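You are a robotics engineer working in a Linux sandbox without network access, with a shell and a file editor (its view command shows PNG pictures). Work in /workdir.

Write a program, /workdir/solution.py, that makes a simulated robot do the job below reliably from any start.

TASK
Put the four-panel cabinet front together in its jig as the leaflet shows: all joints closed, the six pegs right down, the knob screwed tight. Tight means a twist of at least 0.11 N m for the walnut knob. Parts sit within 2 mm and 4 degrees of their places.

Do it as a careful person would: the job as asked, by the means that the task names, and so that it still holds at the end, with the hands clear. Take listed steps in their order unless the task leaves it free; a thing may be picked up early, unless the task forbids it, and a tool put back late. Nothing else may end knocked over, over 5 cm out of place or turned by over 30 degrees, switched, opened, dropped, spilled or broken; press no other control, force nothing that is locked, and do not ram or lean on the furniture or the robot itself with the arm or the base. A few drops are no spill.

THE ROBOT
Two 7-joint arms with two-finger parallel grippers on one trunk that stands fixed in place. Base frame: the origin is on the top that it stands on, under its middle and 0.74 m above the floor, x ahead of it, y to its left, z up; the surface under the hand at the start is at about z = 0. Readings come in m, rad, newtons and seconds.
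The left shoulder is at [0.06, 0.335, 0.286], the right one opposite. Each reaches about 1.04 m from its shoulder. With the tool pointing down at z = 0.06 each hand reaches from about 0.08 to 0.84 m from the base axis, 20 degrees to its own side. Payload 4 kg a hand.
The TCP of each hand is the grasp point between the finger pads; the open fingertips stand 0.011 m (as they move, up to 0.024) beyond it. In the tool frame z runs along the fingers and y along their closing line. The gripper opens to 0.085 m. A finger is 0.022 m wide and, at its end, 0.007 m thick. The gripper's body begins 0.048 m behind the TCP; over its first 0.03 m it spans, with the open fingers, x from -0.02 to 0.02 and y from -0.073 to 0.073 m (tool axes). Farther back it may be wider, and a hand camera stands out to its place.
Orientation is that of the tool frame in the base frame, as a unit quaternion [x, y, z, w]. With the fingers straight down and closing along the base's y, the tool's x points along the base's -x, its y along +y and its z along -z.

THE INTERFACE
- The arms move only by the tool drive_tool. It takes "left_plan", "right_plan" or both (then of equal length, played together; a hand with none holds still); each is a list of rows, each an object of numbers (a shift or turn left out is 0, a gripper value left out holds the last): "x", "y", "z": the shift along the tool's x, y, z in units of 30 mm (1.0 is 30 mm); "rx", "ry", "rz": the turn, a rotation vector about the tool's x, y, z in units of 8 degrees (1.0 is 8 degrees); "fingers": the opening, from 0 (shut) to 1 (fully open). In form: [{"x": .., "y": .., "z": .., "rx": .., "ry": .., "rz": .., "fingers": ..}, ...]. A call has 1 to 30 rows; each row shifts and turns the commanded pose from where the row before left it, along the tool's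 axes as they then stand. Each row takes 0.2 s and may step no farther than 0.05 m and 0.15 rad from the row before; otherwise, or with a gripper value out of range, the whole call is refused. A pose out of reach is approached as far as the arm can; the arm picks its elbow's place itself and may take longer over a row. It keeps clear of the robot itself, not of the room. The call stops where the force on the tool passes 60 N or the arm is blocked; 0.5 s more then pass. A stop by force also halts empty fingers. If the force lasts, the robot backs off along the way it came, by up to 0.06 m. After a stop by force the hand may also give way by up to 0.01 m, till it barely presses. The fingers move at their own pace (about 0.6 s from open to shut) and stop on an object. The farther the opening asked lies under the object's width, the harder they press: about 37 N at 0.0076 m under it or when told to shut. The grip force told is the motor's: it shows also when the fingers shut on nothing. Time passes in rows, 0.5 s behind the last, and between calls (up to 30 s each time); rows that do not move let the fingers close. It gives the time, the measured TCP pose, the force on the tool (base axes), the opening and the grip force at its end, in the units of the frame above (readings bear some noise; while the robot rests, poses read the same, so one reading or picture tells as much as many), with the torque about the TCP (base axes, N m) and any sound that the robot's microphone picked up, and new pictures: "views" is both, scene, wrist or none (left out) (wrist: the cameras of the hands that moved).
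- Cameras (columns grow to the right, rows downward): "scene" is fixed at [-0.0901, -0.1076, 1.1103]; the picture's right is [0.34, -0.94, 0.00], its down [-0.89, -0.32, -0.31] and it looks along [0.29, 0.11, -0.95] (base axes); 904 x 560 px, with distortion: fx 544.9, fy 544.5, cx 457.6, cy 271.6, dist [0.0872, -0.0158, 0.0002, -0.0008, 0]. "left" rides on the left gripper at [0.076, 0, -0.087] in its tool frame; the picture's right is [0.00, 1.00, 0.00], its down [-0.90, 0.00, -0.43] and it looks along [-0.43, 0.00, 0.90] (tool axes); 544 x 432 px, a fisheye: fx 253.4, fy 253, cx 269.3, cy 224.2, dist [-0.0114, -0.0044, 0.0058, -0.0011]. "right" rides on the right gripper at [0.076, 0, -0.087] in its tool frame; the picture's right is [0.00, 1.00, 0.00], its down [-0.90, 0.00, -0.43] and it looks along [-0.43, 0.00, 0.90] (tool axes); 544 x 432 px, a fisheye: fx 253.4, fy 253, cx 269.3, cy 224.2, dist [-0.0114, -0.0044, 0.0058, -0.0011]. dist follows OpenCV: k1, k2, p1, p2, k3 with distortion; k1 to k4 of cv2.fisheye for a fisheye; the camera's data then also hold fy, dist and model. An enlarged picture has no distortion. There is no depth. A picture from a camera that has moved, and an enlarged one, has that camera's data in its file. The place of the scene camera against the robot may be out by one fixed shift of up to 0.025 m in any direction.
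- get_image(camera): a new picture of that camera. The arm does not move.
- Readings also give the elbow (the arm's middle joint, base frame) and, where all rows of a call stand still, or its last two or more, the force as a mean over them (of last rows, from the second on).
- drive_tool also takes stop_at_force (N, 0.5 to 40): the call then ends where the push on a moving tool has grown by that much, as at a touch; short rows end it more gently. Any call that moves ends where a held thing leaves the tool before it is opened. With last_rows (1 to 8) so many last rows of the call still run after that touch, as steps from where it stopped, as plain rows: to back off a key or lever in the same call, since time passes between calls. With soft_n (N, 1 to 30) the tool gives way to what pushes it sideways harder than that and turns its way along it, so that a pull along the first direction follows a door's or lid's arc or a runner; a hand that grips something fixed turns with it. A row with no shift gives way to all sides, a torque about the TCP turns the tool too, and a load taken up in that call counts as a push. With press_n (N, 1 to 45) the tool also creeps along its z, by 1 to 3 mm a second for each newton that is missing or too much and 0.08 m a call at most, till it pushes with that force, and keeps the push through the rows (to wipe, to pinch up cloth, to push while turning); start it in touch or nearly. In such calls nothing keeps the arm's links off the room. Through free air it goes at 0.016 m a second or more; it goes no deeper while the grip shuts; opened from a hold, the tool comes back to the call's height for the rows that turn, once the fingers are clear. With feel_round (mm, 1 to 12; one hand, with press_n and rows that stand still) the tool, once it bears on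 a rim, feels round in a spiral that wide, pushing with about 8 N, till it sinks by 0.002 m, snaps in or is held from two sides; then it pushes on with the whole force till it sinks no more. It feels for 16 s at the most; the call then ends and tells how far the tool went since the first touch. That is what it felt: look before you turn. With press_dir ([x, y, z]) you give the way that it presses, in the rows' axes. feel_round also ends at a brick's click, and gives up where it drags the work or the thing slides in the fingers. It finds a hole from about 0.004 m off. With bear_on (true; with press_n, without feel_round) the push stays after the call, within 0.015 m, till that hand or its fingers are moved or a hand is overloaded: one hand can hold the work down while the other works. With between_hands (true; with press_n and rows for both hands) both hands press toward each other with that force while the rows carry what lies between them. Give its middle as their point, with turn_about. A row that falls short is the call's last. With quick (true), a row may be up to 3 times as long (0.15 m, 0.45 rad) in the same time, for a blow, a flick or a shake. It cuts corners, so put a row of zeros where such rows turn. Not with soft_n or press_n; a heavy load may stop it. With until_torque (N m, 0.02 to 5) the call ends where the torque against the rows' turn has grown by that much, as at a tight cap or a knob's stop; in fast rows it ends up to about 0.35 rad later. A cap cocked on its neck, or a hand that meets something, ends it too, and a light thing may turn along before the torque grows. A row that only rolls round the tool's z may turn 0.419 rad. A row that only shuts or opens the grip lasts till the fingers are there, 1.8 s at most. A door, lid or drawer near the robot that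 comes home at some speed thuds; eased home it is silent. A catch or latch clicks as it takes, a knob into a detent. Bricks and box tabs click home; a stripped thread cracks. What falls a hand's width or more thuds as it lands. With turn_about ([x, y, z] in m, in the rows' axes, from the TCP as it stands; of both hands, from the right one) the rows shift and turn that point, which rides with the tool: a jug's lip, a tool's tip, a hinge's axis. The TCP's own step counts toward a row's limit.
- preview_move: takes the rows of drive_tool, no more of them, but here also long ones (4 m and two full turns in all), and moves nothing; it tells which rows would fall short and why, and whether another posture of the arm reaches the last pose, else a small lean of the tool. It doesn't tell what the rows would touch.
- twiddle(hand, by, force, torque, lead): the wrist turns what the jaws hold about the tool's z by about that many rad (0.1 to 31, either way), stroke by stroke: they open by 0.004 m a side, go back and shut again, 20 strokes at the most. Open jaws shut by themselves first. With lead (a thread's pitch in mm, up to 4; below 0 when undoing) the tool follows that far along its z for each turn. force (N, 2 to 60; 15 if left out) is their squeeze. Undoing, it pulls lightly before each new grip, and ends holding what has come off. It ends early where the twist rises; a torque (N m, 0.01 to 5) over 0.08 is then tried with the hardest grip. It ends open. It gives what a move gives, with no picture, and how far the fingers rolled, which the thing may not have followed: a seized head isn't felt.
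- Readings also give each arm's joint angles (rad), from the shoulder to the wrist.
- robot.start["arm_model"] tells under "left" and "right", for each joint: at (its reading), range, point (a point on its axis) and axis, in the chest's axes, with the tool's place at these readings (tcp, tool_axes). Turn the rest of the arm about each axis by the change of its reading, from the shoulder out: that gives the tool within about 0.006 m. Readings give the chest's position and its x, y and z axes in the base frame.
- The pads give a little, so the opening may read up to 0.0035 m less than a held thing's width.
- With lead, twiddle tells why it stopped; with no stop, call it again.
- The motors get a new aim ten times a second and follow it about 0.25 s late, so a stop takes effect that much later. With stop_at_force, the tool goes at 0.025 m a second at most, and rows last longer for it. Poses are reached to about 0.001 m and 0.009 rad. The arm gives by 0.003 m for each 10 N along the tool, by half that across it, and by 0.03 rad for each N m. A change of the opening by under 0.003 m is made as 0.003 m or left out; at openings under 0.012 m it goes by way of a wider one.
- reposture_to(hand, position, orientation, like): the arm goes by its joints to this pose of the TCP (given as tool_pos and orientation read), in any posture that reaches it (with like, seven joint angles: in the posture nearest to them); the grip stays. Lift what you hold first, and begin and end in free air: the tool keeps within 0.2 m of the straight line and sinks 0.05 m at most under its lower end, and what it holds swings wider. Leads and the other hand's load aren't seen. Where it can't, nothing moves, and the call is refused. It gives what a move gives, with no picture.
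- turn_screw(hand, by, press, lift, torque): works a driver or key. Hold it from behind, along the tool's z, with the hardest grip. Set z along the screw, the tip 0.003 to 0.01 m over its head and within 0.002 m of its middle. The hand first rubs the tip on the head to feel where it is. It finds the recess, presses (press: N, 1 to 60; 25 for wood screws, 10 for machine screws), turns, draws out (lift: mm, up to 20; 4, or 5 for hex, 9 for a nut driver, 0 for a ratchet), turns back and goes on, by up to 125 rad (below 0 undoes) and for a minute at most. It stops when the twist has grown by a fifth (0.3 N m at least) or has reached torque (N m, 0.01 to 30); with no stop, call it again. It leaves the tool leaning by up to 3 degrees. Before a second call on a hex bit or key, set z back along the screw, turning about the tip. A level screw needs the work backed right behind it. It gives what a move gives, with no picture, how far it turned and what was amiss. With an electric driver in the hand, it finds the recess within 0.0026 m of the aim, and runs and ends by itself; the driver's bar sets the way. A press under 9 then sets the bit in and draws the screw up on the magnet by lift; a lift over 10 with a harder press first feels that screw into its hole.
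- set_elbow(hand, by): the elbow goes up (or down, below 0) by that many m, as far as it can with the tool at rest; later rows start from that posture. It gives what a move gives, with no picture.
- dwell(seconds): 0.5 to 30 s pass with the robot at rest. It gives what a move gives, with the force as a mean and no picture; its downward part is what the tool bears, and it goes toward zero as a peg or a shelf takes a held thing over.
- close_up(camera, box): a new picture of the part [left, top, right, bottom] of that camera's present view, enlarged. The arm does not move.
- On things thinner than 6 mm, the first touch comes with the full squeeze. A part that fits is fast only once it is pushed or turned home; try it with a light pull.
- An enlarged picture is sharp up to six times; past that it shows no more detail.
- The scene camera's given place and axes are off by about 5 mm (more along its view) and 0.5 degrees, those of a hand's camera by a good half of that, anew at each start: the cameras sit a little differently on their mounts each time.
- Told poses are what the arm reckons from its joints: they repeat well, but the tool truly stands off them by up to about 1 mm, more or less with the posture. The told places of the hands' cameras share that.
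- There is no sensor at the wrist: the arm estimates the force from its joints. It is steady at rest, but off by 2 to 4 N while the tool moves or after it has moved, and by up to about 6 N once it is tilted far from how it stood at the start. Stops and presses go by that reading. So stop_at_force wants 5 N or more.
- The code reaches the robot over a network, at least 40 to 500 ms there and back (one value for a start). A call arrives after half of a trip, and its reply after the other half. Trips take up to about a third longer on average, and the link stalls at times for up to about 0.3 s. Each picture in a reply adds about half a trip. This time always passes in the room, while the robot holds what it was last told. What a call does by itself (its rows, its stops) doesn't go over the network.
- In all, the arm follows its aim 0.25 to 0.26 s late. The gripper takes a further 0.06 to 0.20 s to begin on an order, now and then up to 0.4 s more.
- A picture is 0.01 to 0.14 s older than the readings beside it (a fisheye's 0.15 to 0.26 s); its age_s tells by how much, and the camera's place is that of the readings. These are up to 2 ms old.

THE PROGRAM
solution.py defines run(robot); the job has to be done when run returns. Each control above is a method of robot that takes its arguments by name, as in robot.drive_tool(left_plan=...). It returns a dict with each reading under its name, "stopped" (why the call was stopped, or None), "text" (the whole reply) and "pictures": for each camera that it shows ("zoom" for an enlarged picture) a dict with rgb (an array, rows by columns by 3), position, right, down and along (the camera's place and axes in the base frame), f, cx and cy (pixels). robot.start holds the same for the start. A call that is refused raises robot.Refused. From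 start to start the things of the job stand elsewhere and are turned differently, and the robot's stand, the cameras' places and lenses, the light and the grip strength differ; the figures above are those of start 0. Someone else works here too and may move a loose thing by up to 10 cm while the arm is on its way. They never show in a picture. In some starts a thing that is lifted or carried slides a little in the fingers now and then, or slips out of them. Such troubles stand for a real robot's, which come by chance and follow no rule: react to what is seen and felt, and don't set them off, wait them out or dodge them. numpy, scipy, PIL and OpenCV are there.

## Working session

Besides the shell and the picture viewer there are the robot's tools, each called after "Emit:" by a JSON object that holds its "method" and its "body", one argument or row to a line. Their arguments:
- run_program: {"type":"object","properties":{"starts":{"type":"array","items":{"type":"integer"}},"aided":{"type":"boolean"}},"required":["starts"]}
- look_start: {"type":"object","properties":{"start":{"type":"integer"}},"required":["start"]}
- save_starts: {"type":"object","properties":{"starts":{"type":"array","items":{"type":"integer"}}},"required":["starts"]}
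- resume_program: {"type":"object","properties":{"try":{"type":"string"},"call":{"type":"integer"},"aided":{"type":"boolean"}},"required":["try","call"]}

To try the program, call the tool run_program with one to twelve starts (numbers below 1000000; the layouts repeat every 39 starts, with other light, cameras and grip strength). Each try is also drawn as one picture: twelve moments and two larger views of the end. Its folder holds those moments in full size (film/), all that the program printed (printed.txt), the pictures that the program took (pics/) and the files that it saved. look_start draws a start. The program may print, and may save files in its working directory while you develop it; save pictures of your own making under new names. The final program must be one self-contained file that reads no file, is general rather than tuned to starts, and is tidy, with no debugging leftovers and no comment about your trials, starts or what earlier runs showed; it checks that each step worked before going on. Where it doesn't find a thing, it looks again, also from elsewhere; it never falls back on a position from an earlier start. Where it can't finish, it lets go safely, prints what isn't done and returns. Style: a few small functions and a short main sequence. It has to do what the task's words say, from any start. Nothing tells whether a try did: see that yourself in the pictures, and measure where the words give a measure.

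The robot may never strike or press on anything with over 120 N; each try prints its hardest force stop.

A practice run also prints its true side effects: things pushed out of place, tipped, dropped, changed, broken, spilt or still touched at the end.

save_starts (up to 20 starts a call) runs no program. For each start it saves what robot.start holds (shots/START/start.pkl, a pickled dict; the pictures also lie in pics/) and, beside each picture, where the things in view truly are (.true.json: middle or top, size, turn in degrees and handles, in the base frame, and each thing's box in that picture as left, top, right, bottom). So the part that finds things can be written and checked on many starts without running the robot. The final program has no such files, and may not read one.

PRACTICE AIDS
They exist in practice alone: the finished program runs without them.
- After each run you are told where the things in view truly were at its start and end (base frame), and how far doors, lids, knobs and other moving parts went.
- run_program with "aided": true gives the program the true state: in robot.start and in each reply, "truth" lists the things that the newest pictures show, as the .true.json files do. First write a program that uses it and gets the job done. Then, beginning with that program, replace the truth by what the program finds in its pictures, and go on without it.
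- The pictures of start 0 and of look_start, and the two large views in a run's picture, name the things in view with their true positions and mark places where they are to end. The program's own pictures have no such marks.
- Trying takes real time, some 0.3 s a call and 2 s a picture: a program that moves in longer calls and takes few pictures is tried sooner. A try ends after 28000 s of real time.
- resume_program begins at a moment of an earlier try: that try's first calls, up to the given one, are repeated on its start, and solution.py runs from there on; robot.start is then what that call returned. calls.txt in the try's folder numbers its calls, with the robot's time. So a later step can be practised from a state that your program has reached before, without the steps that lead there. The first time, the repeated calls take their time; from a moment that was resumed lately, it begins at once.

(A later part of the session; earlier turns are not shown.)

```bash
cd /workdir && sed -n 980,1440p solution.py
```

```text
# ---------------------------------------------------------------- taking and setting down

# Where along a part the fingers may take it, and how high their tips may stand then, with a cost for each height.
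ALONGS = {'stile': (0, 30, -30, 70, -70, 105, -105), 'rail': (0, 20, -20, 38, -38), 'muntin': (0, 25, -25),
          'panel': (0, 28, -28), 'fallen peg': (8, -8)}
TIPS = {'stile': {3.5: 0, 13.5: 5}, 'rail': {4: 0, 12: .1}, 'muntin': {3.5: 0, 13.5: 5}, 'panel': {3.5: 0},
        'peg': {27: 0}, 'knob': {11: 0}, 'fallen stile': {17: 0, 23: .1}, 'fallen rail': {17: 0, 23: .1},
        'fallen muntin': {14: 0}}


@dataclass(eq=False)
class Hold:
    """How an arm works on a part: the tool's pose in the part's frame, and the opening that it comes down with."""
    arm: Arm
    grip: np.ndarray
    opening: float


def width_of(part, grip=DOWN):
    """The part's size between the fingers."""
    return 2. * SHAPES[part.kind][0][int(abs(grip[1, 1]) > .7)][1]


def grip_pose(width, along, tip, yaw, tilt):
    """The tool's pose in a part's frame with the fingers' lowest corner at the height tip."""
    return pose(along, 0, tip + 11 * abs(np.sin(np.radians(tilt))), yaw, tilt) @ DOWN @ pose(z=-finger_reach(width))


def grips(part, tilts=TILTS, alongs=()):
    """The ways to take a part, each as (cost, grip, opening); the fingers open wider for one that was missed."""
    tips, width = TIPS.get(part.kind, {.5: 0}), width_of(part)
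    choices = itertools.product(alongs or ALONGS.get(part.kind, (0,)), tips,
                                range(0, 360, 30 if part.kind in ROUND else 180), tilts, (10, 22)[:max(part.doubts, 1)])
    across = [(abs(along) / 35 + abs(tilt) / 12 + (tilt < -20) + tips[tip] - play / 10,
               grip_pose(width, along, tip, yaw, tilt), width + play) for along, tip, yaw, tilt, play in choices]
    by_ends = [(8 + abs(aside) / 4 + abs(tilt) / 12, pose(yaw=yaw) @ grip_pose(42, aside, .5, 0, tilt), 54)
               for aside in (0, 9, -9) for yaw in (90, -90) for tilt in tilts if part.kind == 'fallen peg']
    return across + by_ends


def approach(tool):
    """The poses that lead down to a grip: hovering, just above it, and at it."""
    return [pose(z=26) @ tool @ pose(z=-74), pose(z=26) @ tool, tool]


def course(hold, frames):
    """The poses of a hand that comes down at the first of the frames, goes through them and leaves from the last."""
    tools = [frame @ hold.grip for frame in frames]
    return approach(tools[0]) + (tools[1:] + approach(tools[-1])[1::-1] if tools[1:] else [])


def can_do(bench, part, hold, frames):
    """Whether the hand can come down on the part at the first of the frames and go with it through the others."""
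    above, *work = course(hold, frames)
    boxes, balls = bench.things(but=part), hand_balls(hold.opening)
    fits = all(np.all(box_gaps(np.c_[carry(tool, balls[:, :3]), balls[:, 3]], boxes + bench.room()) > balls[:, 3] / 4)
               for tool in work[1:len(frames) + 1])
    return fits and reachable(bench, hold.arm, above, work, hold.opening, boxes)


def holds(bench, choices, frames):
    """The grips with either arm as (cost at these frames, hold), the cheapest first; none that has failed twice."""
    costed = [(cost + sum(awkwardness(bench, arm, frame @ grip) for frame in frames), Hold(arm, grip, opening))
              for cost, grip, opening in choices for arm in bench.arms]
    return sorted((pair for pair in costed if pair[0] < 190), key=lambda pair: pair[0])


def plan_work(bench, part, choices, frames):
    """The cheapest hold that goes with the part through the frames."""
    for _, hold in holds(bench, choices, frames[-1:]):
        if can_do(bench, part, hold, frames):
            return hold
    raise Trouble(f'no hand can get at the {part.kind}')


def plan_carry(bench, part, goals, tilts=TILTS):
    """The cheapest (cost, hold, goal) that takes the part to one of the goals, or None."""
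    choices = [(cost + awkwardness(bench, hold.arm, goal @ hold.grip), hold, goal)
               for cost, hold in holds(bench, grips(part, tilts), [part.frame]) for goal in goals]
    can_take = functools.cache(lambda hold: can_do(bench, part, hold, [part.frame]))
    return next(((cost, hold, goal) for cost, hold, goal in sorted(choices, key=lambda choice: choice[0])
                 if cost < 190 and can_take(hold) and can_do(bench, part, hold, [goal])), None)


def gaps_round(bench, part, frame, boxes=()):
    """The gaps round the foot of the part, if it lay at this frame, to the room and to the boxes or else all things."""
    columns = [box(pose(*arm.shoulder[:2]), (-45, 45), (-45, 45), (0, 300)) for arm in bench.arms]
    boxes = (boxes or bench.things(but=part)) + bench.room()[1:] + columns
    edge = carry(frame, outline(part.kind)[:, :3] * [1, 1, 0] + [0, 0, 6])
    return box_gaps(np.c_[edge, np.zeros(len(edge))], boxes)


def free_spots(bench, part):
    """Frames on the bare bench where the part could lie for a while, the nearest to the jig first."""
    spots = grid(bench.jig.frame, (-200, 300), (-520, 520), 0, 40).reshape(-1, 3)
    for spot in sorted(spots, key=lambda spot: norm(spot - bench.jig.frame[:3, 3])):
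        frames = (pose(*spot[:2], 0, yaw) for yaw in range(0, 360, 45))
        yield from (frame for frame in frames if gaps_round(bench, part, frame).min() > 25)


def takes(bench, part, frame, alongs=()):
    """The holds that can take the part if it lies at this frame, the cheapest first."""
    choices = holds(bench, grips(part, alongs=alongs), [frame])
    return (hold for _, hold in choices if can_do(bench, part, hold, [frame]))


def plan_detour(bench, part, goals, tilts=TILTS):
    """A (hold, spot) that takes the part to a spot from which another hold takes it to one of the goals."""
    possible = list(itertools.islice(takes(bench, part, part.frame), 4))
    for spot in free_spots(bench, part) if possible else ():
        hold = next((hold for hold in possible if can_do(bench, part, hold, [spot])), None)
        before, part.frame = part.frame, spot
        onward = hold and plan_carry(bench, part, goals, tilts[:1])
        part.frame = before
        if onward:
            return hold, spot
    return None


def touches(part, height, alongs=(0,)):
    """The ways to set the shut fingers' lowest point at a height over a part's middle line, in the form of grips."""
    return [(abs(along) / 20 + abs(tilt) / 12,
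             pose(along, 0, height, yaw, tilt) @ DOWN @ pose(9 * np.sign(tilt), 0, -finger_reach(0)), 0)
            for along in alongs for yaw in range(0, 360, 30) for tilt in TILTS]


def plan_drag(bench, part):
    """A (hold, frame): fingertips on the part that draw it, clear of the work, to where a hand can grip it."""
    def crowding(track, boxes=()):
        return [np.sum(gaps_round(bench, part, frame, boxes) < 5) for frame in track]

    def cost(track):
        return sum(crowding(track)) - min(gaps_round(bench, part, track[-1]).min(), 40)

    length, _, top = part.extent()
    firm = [b for other in [bench.jig] + bench.parts if other.fitted or other.kind in ('jig', 'rack')
            for b in other.boxes()]
    tracks = [[pose(*carry(pose(yaw=yaw), (share * distance, 0, 0))) @ part.frame for share in (0, .1, .4, .7, 1)]
              for distance in (25, 45, 70, 120) for yaw in range(0, 360, 30)]
    tracks = [track for track in tracks if max(np.diff(crowding(track, firm))) <= 0]
    for track in sorted(tracks, key=cost):
        if all(any(takes(bench, part, frame)) for frame in track[3:]):
            for _, hold in holds(bench, touches(part, top + 2, (0, length / 2, -length / 2)), [part.frame]):
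                if can_do(bench, part, hold, [part.frame, track[-1]]):
                    return hold, track[-1]
    raise Trouble(f'no hand can get at the {part.kind}')


def hover(bench, part, hold, frames):
    """Brings the hand over the first of the frames, ready for work at them."""
    above, *work = course(hold, frames)
    try:
        travel(bench, hold.arm, above, work, hold.opening, bench.things(but=part))
    except Trouble:
        hold.arm.mishaps += [frame @ hold.grip for frame in frames]
        raise


def check_place(bench, arm, part):
    """Measures the part from where the hand hovers; one that may lean is left to the fingers to confirm."""
    if not (measure(bench, look(bench, arm, part.corners()), part) or part.doubts > 1 or part.kind == 'fallen knob'):
        raise Lost(part, 'is not where it was thought to be')


def come_down(part, hold):
    """Takes the hovering hand down to the part."""
    arm, (_, above, at) = hold.arm, approach(part.frame @ hold.grip)
    arrived = arm.drive(straight(arm.aim, above), hold.opening) and norm(between(above, arm.measured)[0]) < 6
    if not (arrived and arm.feel(at)):
        arm.mishaps.append(at)
        raise Lost(part, 'or something else was in the way of the fingers')


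def take(part, hold):
    """Comes down on the part and shuts the fingers on it; one that may lean can be of another width."""
    arm = hold.arm
    come_down(part, hold)
    arm.set_fingers(0)
    width = width_of(part, hold.grip)
    less, more = (width / 2, 7) if part.doubts > 1 else (4, 2)
    if not -less < arm.opening - width < more:
        raise Lost(part, 'was not between the fingers')
    part.doubts = 0


def let_go(arm, opening):
    """Opens the fingers so far, takes the hand up from its work, and opens it wide."""
    way_up = approach(arm.aim)[1::-1]
    for _ in range(2):
        if arm.drive([arm.aim] + straight(arm.aim, *way_up), opening, opening, opening, 85):
            return


def go(arm, *stations):
    if not arm.drive(straight(arm.aim, *stations, step=25)) or arm.opening < 3:
        raise Trouble(f'the {arm.name} arm was stopped: {arm.reply["stopped"]}')


def set_down(part, hold, goal):
    """Lowers the part, which is held over the goal, and lets it go."""
    go(hold.arm, pose(z=22) @ goal @ hold.grip)
    hold.arm.feel(goal @ hold.grip, force=15)
    part.frame = goal
    let_go(hold.arm, hold.opening)


def set_aside(bench, part, hold):
    """Puts the held part back, or else on a free spot of the bench."""
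    go(hold.arm, pose(z=max(150 - hold.arm.aim[2, 3], 0)) @ hold.arm.aim)
    for spot in itertools.chain([part.frame], free_spots(bench, part)):
        if can_do(bench, part, hold, [spot]):
            hover(bench, part, hold, [spot])
            return set_down(part, hold, spot)


def check_held(part, arm):
    """A part that has slipped out of the fingers is to be sought under the hand."""
    if arm.opening < width_of(part) - 5 or 'left the tool' in (arm.reply['stopped'] or ''):
        part.frame = pose(*arm.measured[:2, 3])
        raise Lost(part, 'slipped out of the fingers')


@contextlib.contextmanager
def carrying(bench, part, hold):
    """Watches over a part in the air, and sets it aside after trouble."""
    arm, (length, width, height) = hold.arm, part.extent()
    middles = [(x, 0, height / 2) for x in np.linspace(width - length, length - width, int(length / 12) + 1)]
    arm.load = [(*middle, min(width, 16)) for middle in carry(inv(hold.grip), middles)]
    try:
        yield
    except Trouble:
        check_held(part, arm)
        with contextlib.suppress(Trouble):
            set_aside(bench, part, hold)
        check_held(part, arm)
        raise
    finally:
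        arm.load = []


def bring(bench, part, hold, goal):
    """Takes the part from where it lies and holds it high over the goal."""
    hover(bench, part, hold, [part.frame])
    check_place(bench, hold.arm, part)
    take(part, hold)
    part.seat = None
    with carrying(bench, part, hold):
        go(hold.arm, *approach(hold.arm.aim)[1::-1])
        hover(bench, part, hold, [goal])


def shift(bench, part, hold, goal):
    """Takes the part from where it lies and sets it down at the goal."""
    bring(bench, part, hold, goal)
    with carrying(bench, part, hold):
        set_down(part, hold, goal)


def drag(bench, part):
    """Draws the part along under the fingertips, feeling for its top first; it has to be found again after that."""
    part.doubts = 0
    hold, end = plan_drag(bench, part)
    arm, step = hold.arm, (end - part.frame)[:2, 3]
    hover(bench, part, hold, [part.frame, end])
    measure(bench, look(bench, arm, part.corners()), part)
    arm.set_fingers(0)
    arm.feel(*approach(pose(z=-7) @ part.frame @ hold.grip)[1:], force=10)
    arm.drive(straight(arm.aim, pose(*step) @ arm.aim, step=6), press_n=12, press_dir=(-arm.aim[2, :3]).tolist())
    arm.aim = arm.measured
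    let_go(arm, 0)
    part.frame, part.seat = end, None
    raise Lost(part, 'had to be drawn clear')


def plan_fetch(bench, part, goals, tilts=TILTS):
    """The (hold, goal) that carries the part to one of the goals, after moving it to a better spot if need be."""
    plan = plan_carry(bench, part, goals, tilts)
    if plan is None:
        detour = plan_detour(bench, part, goals, tilts)
        if detour is None:
            drag(bench, part)
        shift(bench, part, *detour)
        plan = plan_carry(bench, part, goals, tilts)
    if plan is None:
        raise Trouble(f'no hand can carry the {part.kind} to its place')
    return plan[1:]


def handiest(bench, parts, goals):
    """Of parts that are alike, one that is on its way or has gone astray, or else the easiest to carry to the goals."""
    begun = [part for part in parts if part.seat] + [part for part in parts if part.doubts]
    return begun[0] if begun else min(parts, key=lambda part: (plan_carry(bench, part, goals) or [np.inf])[0])


# ---------------------------------------------------------------- what has fallen or was moved

def find_on_top(bench, views, part, height=53.):
    """Seeks a part on top of the work: all pictures have to show its wood there, and not just the work behind."""
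    material, points = MATERIAL[part.kind], grid(pose(), MAP_X, MAP_Y, height, MAP_STEP)
    layers = np.array([material_maps(bench, [view], height)[material] for view in views])
    hull, over_jig = np.where(layers == 0, 1, layers).min(0), covered(bench.jig, 30)
    alike = [b for other in bench.parts if other.fitted and MATERIAL.get(other.kind) == material for b in other.boxes()]
    behind = [crossed(view.camera[:3, 3], 2 * points[over_jig] - view.camera[:3, 3], alike) for view in views]
    hull[over_jig] *= np.where(np.all(behind | (layers[:, over_jig] == 0), axis=0) & (hull[over_jig] > 0), 0, 1)
    score, frame = best_match(np.where(over_jig, hull, -1), part.kind)
    if score > .4:
        part.frame, part.name = pose(z=ground(bench, part, frame[:3, 3])) @ frame, ''
    return score > .4


def relocate(bench, part):
    """Seeks a lost part: near its last place, over the whole bench, on top of the work, and at last half hidden."""
    place = part.frame[:3, 3]
    near = look_at(bench, place[None], [place + (x, y, 340) for x, y in ((0, 0), (80, 0), (80, 100), (80, -100))], None)
    views = [near] if near else []
    for shift in 0, 50:
        if views and find_parts(bench, views, [part]):
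            return
        views += [view for arm in bench.arms for view in survey(bench, arm, shift)]
    if find_parts(bench, views, [part]) or find_on_top(bench, views, part):
        return
    if not any(find_parts(bench, views[:count], [part], least) for least in (.35, .25) for count in (1, None)):
        raise Lost(part, 'is not to be found')


def knob_has_fallen(view, knob):
    """Whether the picture shows the knob's screw hole, or its foot beside its head, which turns its frame."""
    points = square(pose(*knob.frame[:3, 3]), 30, .5, 15)
    bright, warm, _ = view.colours(points)
    wood = cv2.GaussianBlur(warm, (0, 0), 2) > view.arm.tint + .1
    out = norm(points - points[60, 60], axis=-1)
    depth = cv2.distanceTransform((wood | (out < 7)).astype(np.uint8), cv2.DIST_L2, 5) * (out < 9)
    head = points[depth > depth.max() - 4].mean(0)
    out = norm(points - head, axis=-1)
    foot = points[wood & (out > 16.5) & (out < 22)]
    if 80 < len(foot) < 400:
        x, y, _ = head - foot.mean(0)
        knob.frame = pose(*head[:2], knob.frame[2, 3], np.degrees(np.arctan2(y, x))) @ pose(-4)
        return True
    return np.median(bright[out < 1.5]) < np.median(bright[out < 7]) - .3


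def lies_on_side(bench, view, part, flat):
    """Whether the picture shows the part in its fallen shape; a muntin tells it only by a groove on top."""
    if part.kind == 'fallen knob':
        return knob_has_fallen(view, part)
    if part.kind == 'fallen muntin':
        return measure(bench, view, part) and shows_groove(view, part.frame @ pose(0, -10, 22))
    return part.kind in SHAPES and not flat and measure(bench, view, part)


def lies_face_down(view, part):
    """Whether a panel shows no end of its raised field, or a stile no peg holes. The other parts have no face."""
    if part.kind == 'panel':
        ends = np.array([view.colours(grid(part.frame, (x - 3.5, x + 3.5), (-8, 8), 17, .5))[0].mean(1)
                         for x in (-30.5, 30.5)])
        return np.abs(ends[:, 3:] - ends[:, :-3]).max() < .12
    if part.kind == 'stile':
        bright = [view.colours(square(part.frame @ pose(x), 11, .5, 20))[0].ravel() for x, _, _ in HOLES['stile']]
        return np.median(np.median(bright, axis=1) - np.percentile(bright, 5, axis=1)) < .3
    return False


def lies_free(bench, part):
    return part.frame[2, 3] <= BOARD + 1 and gaps_round(bench, part, part.frame).min() > 3


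def lay_aside(bench, part, spots, tilts=TILTS):
    """Takes the part to one of a choice of the spots, other than where it lies."""
    spots = (spot for spot in spots if norm(spot[:2, 3] - part.frame[:2, 3]) > 50)
    shift(bench, part, *plan_fetch(bench, part, list(itertools.islice(spots, 0, 500, 11)), tilts))


def meeting(part, arm, angle):
    """A part's frame in the air before the trunk, rolled by half the angle so that the arm has it from its own side."""
    return rigid(MEETINGS[angle], (-arm.side * np.radians(angle / 2), 0, 0)) @ pose(z=-part.extent()[2] / 2)


def withdraw(hold):
    arm = hold.arm
    arm.drive([arm.aim] * 3 + straight(arm.aim, arm.aim @ pose(z=-90), step=25), hold.opening)


def take_over(bench, part, arm):
    """Grips, by its free end, a part that the other hand holds out; returns the hold."""
    for _, grip, opening in sorted(grips(part, alongs=(28, -28)), key=lambda choice: choice[0]):
        tool = part.frame @ grip
        with contextlib.suppress(NoWay):
            move(bench, arm, tool @ pose(z=-80), [tool], opening)
            arm.set_fingers(opening)
            if arm.feel(tool):
                arm.set_fingers(0)
            if abs(arm.opening - width_of(part)) < 4:
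                return Hold(arm, grip, opening)
            withdraw(Hold(arm, grip, opening))
            break
    raise Trouble(f'the {arm.name} hand could not take the {part.kind} over')


def hand_over(bench, part, angle):
    """Turns a part about its length by passing it from hand to hand; one that lies badly is only laid aside."""
    choices = ((hold, meeting(part, hold.arm, angle) @ pose(yaw=yaw))
               for hold in takes(bench, part, part.frame, (28, -28)) for yaw in (0, 180))
    giver, goal = next(((hold, goal) for hold, goal in choices if can_do(bench, part, hold, [goal])), (None, None))
    if giver is None or not lies_free(bench, part):
        return lay_aside(bench, part, free_spots(bench, part))
    turned, arm = Part(part.kind.split()[-1], doubts=2), bench.other(giver.arm)
    turned.frame = meeting(turned, arm, angle)
    bring(bench, part, giver, goal)
    with carrying(bench, part, giver):
        go(giver.arm, goal @ giver.grip)
        taker = take_over(bench, turned, arm)
    withdraw(giver)
    part.kind = turned.kind
    part.frame = next((spot for spot in free_spots(bench, part) if can_do(bench, part, taker, [spot])), part.frame)
    with carrying(bench, part, taker):
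        hover(bench, part, taker, [part.frame])
        return set_down(part, taker, part.frame)


def set_right(bench, view, part, flat):
    """Works on a part that has fallen over, that leans or that was missed twice. False if there is no need."""
    kind, part.kind = part.kind, 'fallen ' + part.kind
    try:
        fallen = lies_on_side(bench, view, part, flat)
        if fallen and kind == 'knob':
            stood_up = pose(z=15, tilt=-78) @ pose(z=-15)
            lay_aside(bench, part, (spot @ stood_up for spot in free_spots(bench, part)), (39, -39))
        elif fallen:
            hand_over(bench, part, 90)
    finally:
        part.kind = kind
    if fallen:
        return True
    part.doubts += not flat
    propped = kind == 'stile' and lies_free(bench, part)  # by its stud, if it is not flat
    if (flat or propped) and lies_face_down(view, part):
        hand_over(bench, part, 180)
    elif part.doubts > 4:
        drag(bench, part)
    elif part.doubts > 1:
        find_parts(bench, [look(bench, view.arm)], [part])
        lay_aside(bench, part, free_spots(bench, part))
    else:
        return False
    return True


def recover(bench, part):
    """Finds a lost part again and, unless it is well on its way home, sees to it that it lies flat and free."""
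    in_front = part.fitted or part.name == 'set peg' or on_stud(bench, part)
    if in_front and (front_has_moved(bench) or part.fitted):
        return push_front(bench)
    part.doubts += 1
    if part.kind in PEGS:
        return find_pegs(bench)
    for _ in range(5):
        relocate(bench, part)
        on_its_way = part.seat and progress(bench, part) > part.seat.entry + 12
        view = look_down_on(bench, part)
        flat = view and measure(bench, view, part)
```

```bash
cd /workdir && sed -n 1440,1810p solution.py
```

```text
        flat = view and measure(bench, view, part)
        if not view or on_its_way or on_stud(bench, part) or not set_right(bench, view, part, flat):
            return None
        part.doubts = 1
    raise Lost(part, 'does not lie right')


# ---------------------------------------------------------------- the frame and its panels

@dataclass
class Seat:
    """A part's lane in the jig, and its stages along the jig's x."""
    name: str
    y: float
    yaw: float
    entry: float  # where it is set down
    release: float  # as far as the fingers can slide it
    push: float  # where the push aims
    home: float

    def frame(self, jig, x, aside=0., turn=0.):
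        return jig @ pose(x, self.y + aside, BOARD, self.yaw + turn)


# Parts that have a stop are pushed towards a point beyond it. Muntins and outer panels float in their grooves.
SEATS = [Seat('plain stile', 0, 90, 70, 92, 126, 110),
         Seat('middle rail', 0, 0, 12, 51, 57, 41),
         Seat('end rail', 114, 180, 12, 51, 57, 41), Seat('end rail', -114, 0, 12, 51, 57, 41),
         Seat('panel', 57, 90, -65, 48, 89, 73), Seat('panel', -57, 90, -65, 48, 89, 73),
         Seat('muntin', 57, 90, -50, 14, 41.5, 41), Seat('muntin', -57, 90, -50, 14, 41.5, 41),
         Seat('panel', 57, 90, -65, -16, 8.5, 9), Seat('panel', -57, 90, -65, -16, 8.5, 9),
         Seat('knob stile', 0, -90, -60, -50, -12, -28)]

# Parts that fill their gaps go in askew, as (x, aside, turn): one corner first, then along that side of the gap
# until the other corner is in as well. A panel first eases the middle rail aside with its inner corner.
ASKEW = {'plain stile': ((78, -3, 0), (85.5, -3, -2.5), (85.5, 3, -2.5), (91, 2.5, 0)),
         'muntin': ((-30, 0, 0), (-28, -2, -4), (-22.5, -2, -4), (-22.5, 3, -4), (-17.5, 2, -1)),
         'panel': ((-66, 2, 6), (-60, 2, 6), (-60, -5, 6), (-66, -2, 3),
                   (-66, -2, -6), (-60, -2, -6), (-60, 5, -6), (-55, 1, 0))}


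def entries(bench, seat):
    """The frames in which a part may be set down before its lane; an end rail keeps off the side block there."""
    aside = -5 * np.sign(seat.y) * (seat.name == 'end rail')
    turns = (0, 180) if seat.name in ('middle rail', 'panel', 'muntin') else (0,)
    return [seat.frame(bench.jig.frame, seat.entry, aside, turn) for turn in turns]


def way_in(seat, jig):
    """The frames that a held part goes through into the mouth of its lane."""
    stations, out = ((seat.entry + 3, 0, 0), *ASKEW.get(seat.name, ())), np.sign(seat.y) or 1
    return [seat.frame(jig, x, aside * out, turn * out) for x, aside, turn in stations]


def progress(bench, part):
    """The jig's x of a part that was set down before its lane; minus infinity if it was not, or is out of the lane."""
    seat = part.seat
    for turn in range(0 if seat is None else len(entries(bench, seat)) if part.name else 2):
        frame = pose(*part.frame[:2, 3], BOARD, yaw_of(part.frame) + 180 * turn)
        in_jig = inv(bench.jig.frame) @ frame
        (x, y), askew = in_jig[:2, 3], wrapped(yaw_of(in_jig) - seat.yaw)
        if abs(y - seat.y) < 12 and seat.entry - 20 < x < seat.home + 5 and abs(askew) < 10:
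            part.frame = frame
            return x
    return -np.inf


def advance(hold, seat, goal, force):
    """Moves the hand along the lane towards the x of goal; what sticks early is worked from side to side."""
    arm = hold.arm

    def reached():
        return (inv(arm.jig) @ arm.measured @ inv(hold.grip))[0, 3]

    def feel(*stations):
        return arm.feel(*(seat.frame(arm.jig, *station) @ hold.grip for station in stations), force=force, step=3)

    if not feel((goal, 0)) and reached() < min(goal, seat.home) - 5:
        feel(*((reached() + ahead, aside) for ahead, aside in ((2, 0), (3, -3.5), (4, 3.5), (5, 0))), (goal, 0))
    return reached()


def slide_in(bench, part, seat):
    """Grips the part that lies before its lane and slides it in as far as the fingers have room; returns the arm."""
    floats = part.kind not in HOLES
    frames = [part.frame, *way_in(seat, bench.jig.frame), seat.frame(bench.jig.frame, min(seat.release, seat.home))]
    hold = plan_work(bench, part, grips(part, alongs=(0,) * floats), frames)
    arm = hold.arm
    hover(bench, part, hold, frames)
    check_place(bench, arm, part)
    take(part, hold)
    if arm.feel(*(frame @ hold.grip for frame in way_in(seat, arm.jig)), force=15, step=3):
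        if floats:
            # Only when it lies loose on the board is its tongue level with the grooves.
            arm.set_fingers(arm.opening + 4)
        advance(hold, seat, seat.release, 16)
    reached = arm.measured @ inv(hold.grip)
    part.frame = pose(*reached[:2, 3], BOARD, yaw_of(reached))
    let_go(arm, hold.opening)
    if progress(bench, part) < min(seat.release, seat.home) - 5:
        raise Trouble(f'the {seat.name} caught on its way in')
    return arm


def push_home(bench, part, seat):
    """Pushes the part along its lane with shut fingers; returns the arm."""
    back = part.extent()[int(part.kind != 'rail')] + (11.5 if part.kind in ('panel', 'rail') else 12.3)
    pushes = [(abs(tilt) / 12, inv(pose(yaw=seat.yaw)) @ pose(-back) @ grip_pose(0, 0, 3.5, yaw, tilt), 0)
              for yaw in (90, -90) for tilt in TILTS[:5]]
    start = progress(bench, part) - 8
    frames = [seat.frame(bench.jig.frame, x) for x in (start, seat.home)]
    hold = plan_work(bench, part, pushes, frames)
    arm = hold.arm
    hover(bench, part, hold, frames)
    part.frame = seat.frame(arm.jig, start)
    come_down(part, hold)
    reached = advance(hold, seat, seat.push, 20)
    part.frame = seat.frame(arm.jig, min(reached, seat.home))
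    back_off = seat.frame(arm.jig, reached - 4) @ hold.grip
    arm.drive(straight(arm.aim, back_off, pose(z=26) @ back_off, pose(35) @ approach(back_off)[0]), 0, 0, 0, 85)
    return arm


def short_of_home(bench, arm, part, seat):
    """How far a picture shows the rear edge of a part in its lane to be short of home."""
    view = look(bench, arm, part.corners())
    edges = np.c_[outline(part.kind), np.ones(len(outline(part.kind)))]
    along = carry(inv(arm.jig) @ part.frame, edges[:, :3])[:, 0]
    edges = edges[(along < along.min() + 1) & (edges[:, 3:5] @ part.frame[0, :2] < -.9)]
    edges = edges[view.sees(carry(part.frame, edges[:, :3]))]
    frames = np.array([pose(x) @ part.frame for x in np.arange(-6, 6, .1)])
    scores = contrasts(view, frames, edges, .6).mean(1)
    if not scores.max() > 2:
        raise Lost(part, 'is not in its lane')
    part.frame = frames[np.argmax(scores)]
    return seat.home - carry(inv(arm.jig), part.frame[:3, 3])[0]


def close_up_joints(bench, part, seat):
    if short_of_home(bench, push_home(bench, part, seat), part, seat) > 3.5:
        raise Trouble(f'the {seat.name} did not go home')


def lead_in(bench, peg, short):
    """Leads the front by a peg in between the corner blocks; takes and returns how far it is short of home."""
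    seat, hole = SEATS[0], pose(*HOLES['stile'][1][:2], PEG_FOOT - BOARD)
    stations = (seat.home - short, 0), (68, -3), (88, -3), (88, 3), (100, 2)
    frames = [seat.frame(bench.jig.frame, *station) @ hole for station in stations]
    peg.frame = frames[0]
    hold = plan_work(bench, peg, grips(peg, TILTS[:3]), frames)
    arm = hold.arm
    hover(bench, peg, hold, frames)
    check_place(bench, arm, peg)
    take(peg, hold)
    arm.feel(*(seat.frame(arm.jig, *station) @ hole @ hold.grip for station in stations[1:]), force=25, step=3)
    reached = (inv(arm.jig) @ arm.measured @ inv(hole @ hold.grip))[0, 3]
    peg.frame = seat.frame(arm.jig, seat.home) @ hole
    let_go(arm, hold.opening)
    return seat.home - reached


def push_front(bench):
    """Pushes the whole front up against the fence; if it lies far back, it would catch unless it is led in first."""
    stile, seat, hole = bench.named('knob stile'), SEATS[-1], carry(bench.named('plain stile').frame, HOLES['stile'][1])
    short = seat.home - progress(bench, stile)
    for peg in bench.parts:
        if short > 9 and peg.kind == 'peg' and peg.fitted and norm(peg.frame[:3, 3] - hole) < 70:
            stile.frame = seat.frame(bench.jig.frame, seat.home - lead_in(bench, peg, short))
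    close_up_joints(bench, stile, seat)


def front_has_moved(bench):
    """Looks whether the knob stile, and the front with it, has been drawn back along the jig."""
    stile, seat, jig = bench.named('knob stile'), SEATS[-1], bench.jig.frame
    before = stile.frame
    relocate(bench, stile)
    x = carry(inv(jig), stile.frame[:3, 3])[0]
    moved = seat.entry - 20 < x < seat.home - 6
    stile.name, stile.frame = seat.name, seat.frame(jig, x) if moved else before
    return moved


def install(bench, seat):
    """Fetches a part for the seat, unless one is already on its way there, and works it home."""
    identify(bench)
    part = handiest(bench, bench.loose(seat.name), entries(bench, seat))
    if progress(bench, part) == -np.inf:
        shift(bench, part, *plan_fetch(bench, part, entries(bench, seat)))
        part.seat = seat
    arm = slide_in(bench, part, seat) if progress(bench, part) < min(seat.release, seat.home) - 5 else None
    if not (arm and part.kind == 'rail' and short_of_home(bench, arm, part, seat) < 1.5):
        close_up_joints(bench, part, seat)
    if part.kind != 'stile':
        part.frame = seat.frame(bench.jig.frame, seat.home)  # the next parts take it along the rest of the way
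    part.fitted = True


# ---------------------------------------------------------------- the pegs and the knob

def upright(part, place):
    """Frames that stand a round part at a place, turned any way; for a fallen peg, on either end."""
    ends = [pose(0, 0, 21, 0, tilt) @ pose(z=-4) for tilt in (90, -90)] if part.kind == 'fallen peg' else [pose()]
    return [pose(*place, yaw) @ end for yaw in range(0, 360, 30) for end in ends]


def on_stud(bench, part):
    return part.kind == 'knob' and norm((part.frame[:3, 3] - carry(bench.named('knob stile').frame, STUD))[:2]) < 6


def bring_over(bench, part, place, foot, find, tilts):
    """Fetches a round part and holds it over the hole or stud that find sees near the place; returns (hold, goal)."""
    hold, goal = plan_fetch(bench, part, upright(part, (*place[:2], foot)), tilts)
    bring(bench, part, hold, goal)
    with carrying(bench, part, hold):
        found, clearness = find(look(bench, hold.arm, around(place, 14)), place)
        if clearness < .3:
            raise Lost(bench.named('knob stile'), 'and the rest of the front are not where they were')
    return hold, pose(*(found - place)[:2]) @ goal


def lower_onto(hold, goal, force):
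    """Lowers the held part towards the goal until it touches; returns how far above the goal it has stayed."""
    down = goal @ hold.grip
    go(hold.arm, pose(z=26) @ down)
    hold.arm.feel(pose(z=-1) @ down, force=force, step=1.5)
    return hold.arm.measured[2, 3] - down[2, 3]


def press_down(bench, part, force):
    """Presses on a round part's top with shut fingers; returns how far that stands above where it should."""
    hold = plan_work(bench, part, touches(part, part.extent()[2] + 18), [part.frame])
    arm, down = hold.arm, pose(z=-18) @ part.frame @ hold.grip
    hover(bench, part, hold, [part.frame])
    come_down(part, hold)
    arm.feel(pose(z=-14) @ down, force=force, step=2)
    height = arm.measured[2, 3] - down[2, 3]
    let_go(arm, 0)
    if height < -4:
        raise Lost(part, 'does not stand in its place')
    return height


def set_peg(bench, peg, hole):
    """Sets the peg into the hole, trying all round if it lands on the rim. False, and put back, if it sinks nowhere."""
    if peg.kind == 'fallen peg' and not lies_free(bench, peg):
        lay_aside(bench, peg, free_spots(bench, peg))  # a peg that lies aslant would stand aslant in the fingers
    tilts = (45, -45) if peg.kind == 'fallen peg' else TILTS[:5]
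    hold, goal = bring_over(bench, peg, hole, PEG_FOOT, find_hole, tilts)
    with carrying(bench, peg, hold):
        for offset in (0, 0), (3, 0), (-3, 0), (0, 3), (0, -3):
            if lower_onto(hold, pose(*offset) @ goal, 12) < 8:
                break
        else:
            set_aside(bench, peg, hold)
            return False
    peg.kind, peg.name, peg.frame = 'peg', 'set peg', pose(*(goal @ pose(z=4))[:2, 3], PEG_FOOT)
    let_go(hold.arm, hold.opening)
    return True


def drive_peg(bench):
    """Sets a peg into the next open hole, unless one already stands in a hole, and presses it right down."""
    hole, pegs = bench.open_holes()[0], bench.loose(*PEGS)
    peg = min(pegs, key=lambda peg: (not peg.name, not peg.doubts, norm(peg.frame[:3, 3] - hole)))
    if not (peg.name or set_peg(bench, peg, hole)) or press_down(bench, peg, 15) > 3:
        push_front(bench)
        raise Trouble('a peg did not go right down')
    peg.fitted = True


def screw_knob(bench):
    """Sets the knob on its stud, screws it on until the twist has risen well past tight, and feels that it is down."""
    knob, stud = bench.named('knob'), carry(bench.named('knob stile').frame, STUD)
    if on_stud(bench, knob):
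        knob.frame = pose(*stud)
        hold = plan_work(bench, knob, grips(knob, TILTS[:1]), [knob.frame])
        hover(bench, knob, hold, [knob.frame])
        take(knob, hold)
    else:
        hold, goal = bring_over(bench, knob, stud, stud[2], find_stud, TILTS[:1])
        with carrying(bench, knob, hold):
            lower_onto(hold, goal, 6)
        knob.frame = goal
    arm = hold.arm
    for _ in range(5):
        arm.order('twiddle', hand=arm.name, by=22, force=20, torque=.18, lead=1)
        arm.aim, stop = arm.measured, arm.reply['stopped'] or ''
        if stop:
            break
    let_go(arm, hold.opening)
    if press_down(bench, knob, 12) > 3 or 'rose to the torque' not in stop:
        raise Trouble('the knob is not tight')
    knob.fitted = True


# ---------------------------------------------------------------- the job

def look_round(bench):
    """Finds all the parts, and how the hands' cameras sit."""
    views = []
    for arm in bench.arms[::-1]:
        views += survey(bench, arm)
        calibrate(bench, arm)
    for view in views:
        view.camera = view.tool @ view.arm.mount
    counts = {'stile': 2, 'rail': 3, 'muntin': 2, 'panel': 4, 'rack': 1, 'knob': 1}
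    bench.parts = [Part(kind) for kind, count in counts.items() for _ in range(count)]
    if not find_parts(bench, views, bench.parts):
        views += [view for arm in bench.arms for view in survey(bench, arm, 50)]
        if not find_parts(bench, views, bench.parts, .4):
            raise Trouble('not all the parts are to be found')
    bench.parts += [Part('peg', bench.named('rack').frame) for _ in range(6)]
    find_pegs(bench)


def clear_hands(bench):
    """Lets go of whatever a hand still holds, lowering it first until it rests, and takes the hands up."""
    for arm in bench.arms:
        if 3 < arm.opening < 60 and arm.reply[arm.name + '_grasp_force'] > 5:
            arm.feel(pose(z=30 - arm.aim[2, 3]) @ arm.aim)
        if arm.opening < 80 or arm.aim[2, 3] < 85:
            let_go(arm, arm.opening + 10)


def persist(bench, step, *details):
    """Does a step; where it goes wrong, lets go, seeks what is lost and starts over."""
    lost = None
    for arm in bench.arms:
        arm.mishaps.clear()
    for tries_left in reversed(range(12)):
        try:
            if lost:
                recover(bench, lost)
            return step(bench, *details)
        except Trouble as trouble:
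            clear_hands(bench)
            if not tries_left:
                raise
            print(f'{trouble}; trying again')
            lost = trouble.part if isinstance(trouble, Lost) else None


def assemble(bench):
    for seat in SEATS:
        persist(bench, install, seat)
    while bench.loose(*PEGS):
        persist(bench, drive_peg)
    persist(bench, screw_knob)
    persist(bench, push_front)
    for arm in bench.arms:
        persist(bench, park, arm)


def run(robot):
    bench = Bench(robot, [Arm(robot, name) for name in ('left', 'right')])
    try:
        views = [View(bench, arm, robot.start['pictures'][arm.name]) for arm in bench.arms]
        bench.jig = find_jig(bench, views)
        bench.leaflet = find_leaflet(bench, views)
        persist(bench, look_round)
        assemble(bench)
        print('The cabinet front is together.')
    except Trouble as trouble:
        left = [part.name or part.kind for part in bench.parts if not part.fitted and part.kind != 'rack']
        print(f'Not done, because {trouble}. Not fitted: {", ".join(left) or "nothing"}.')
```

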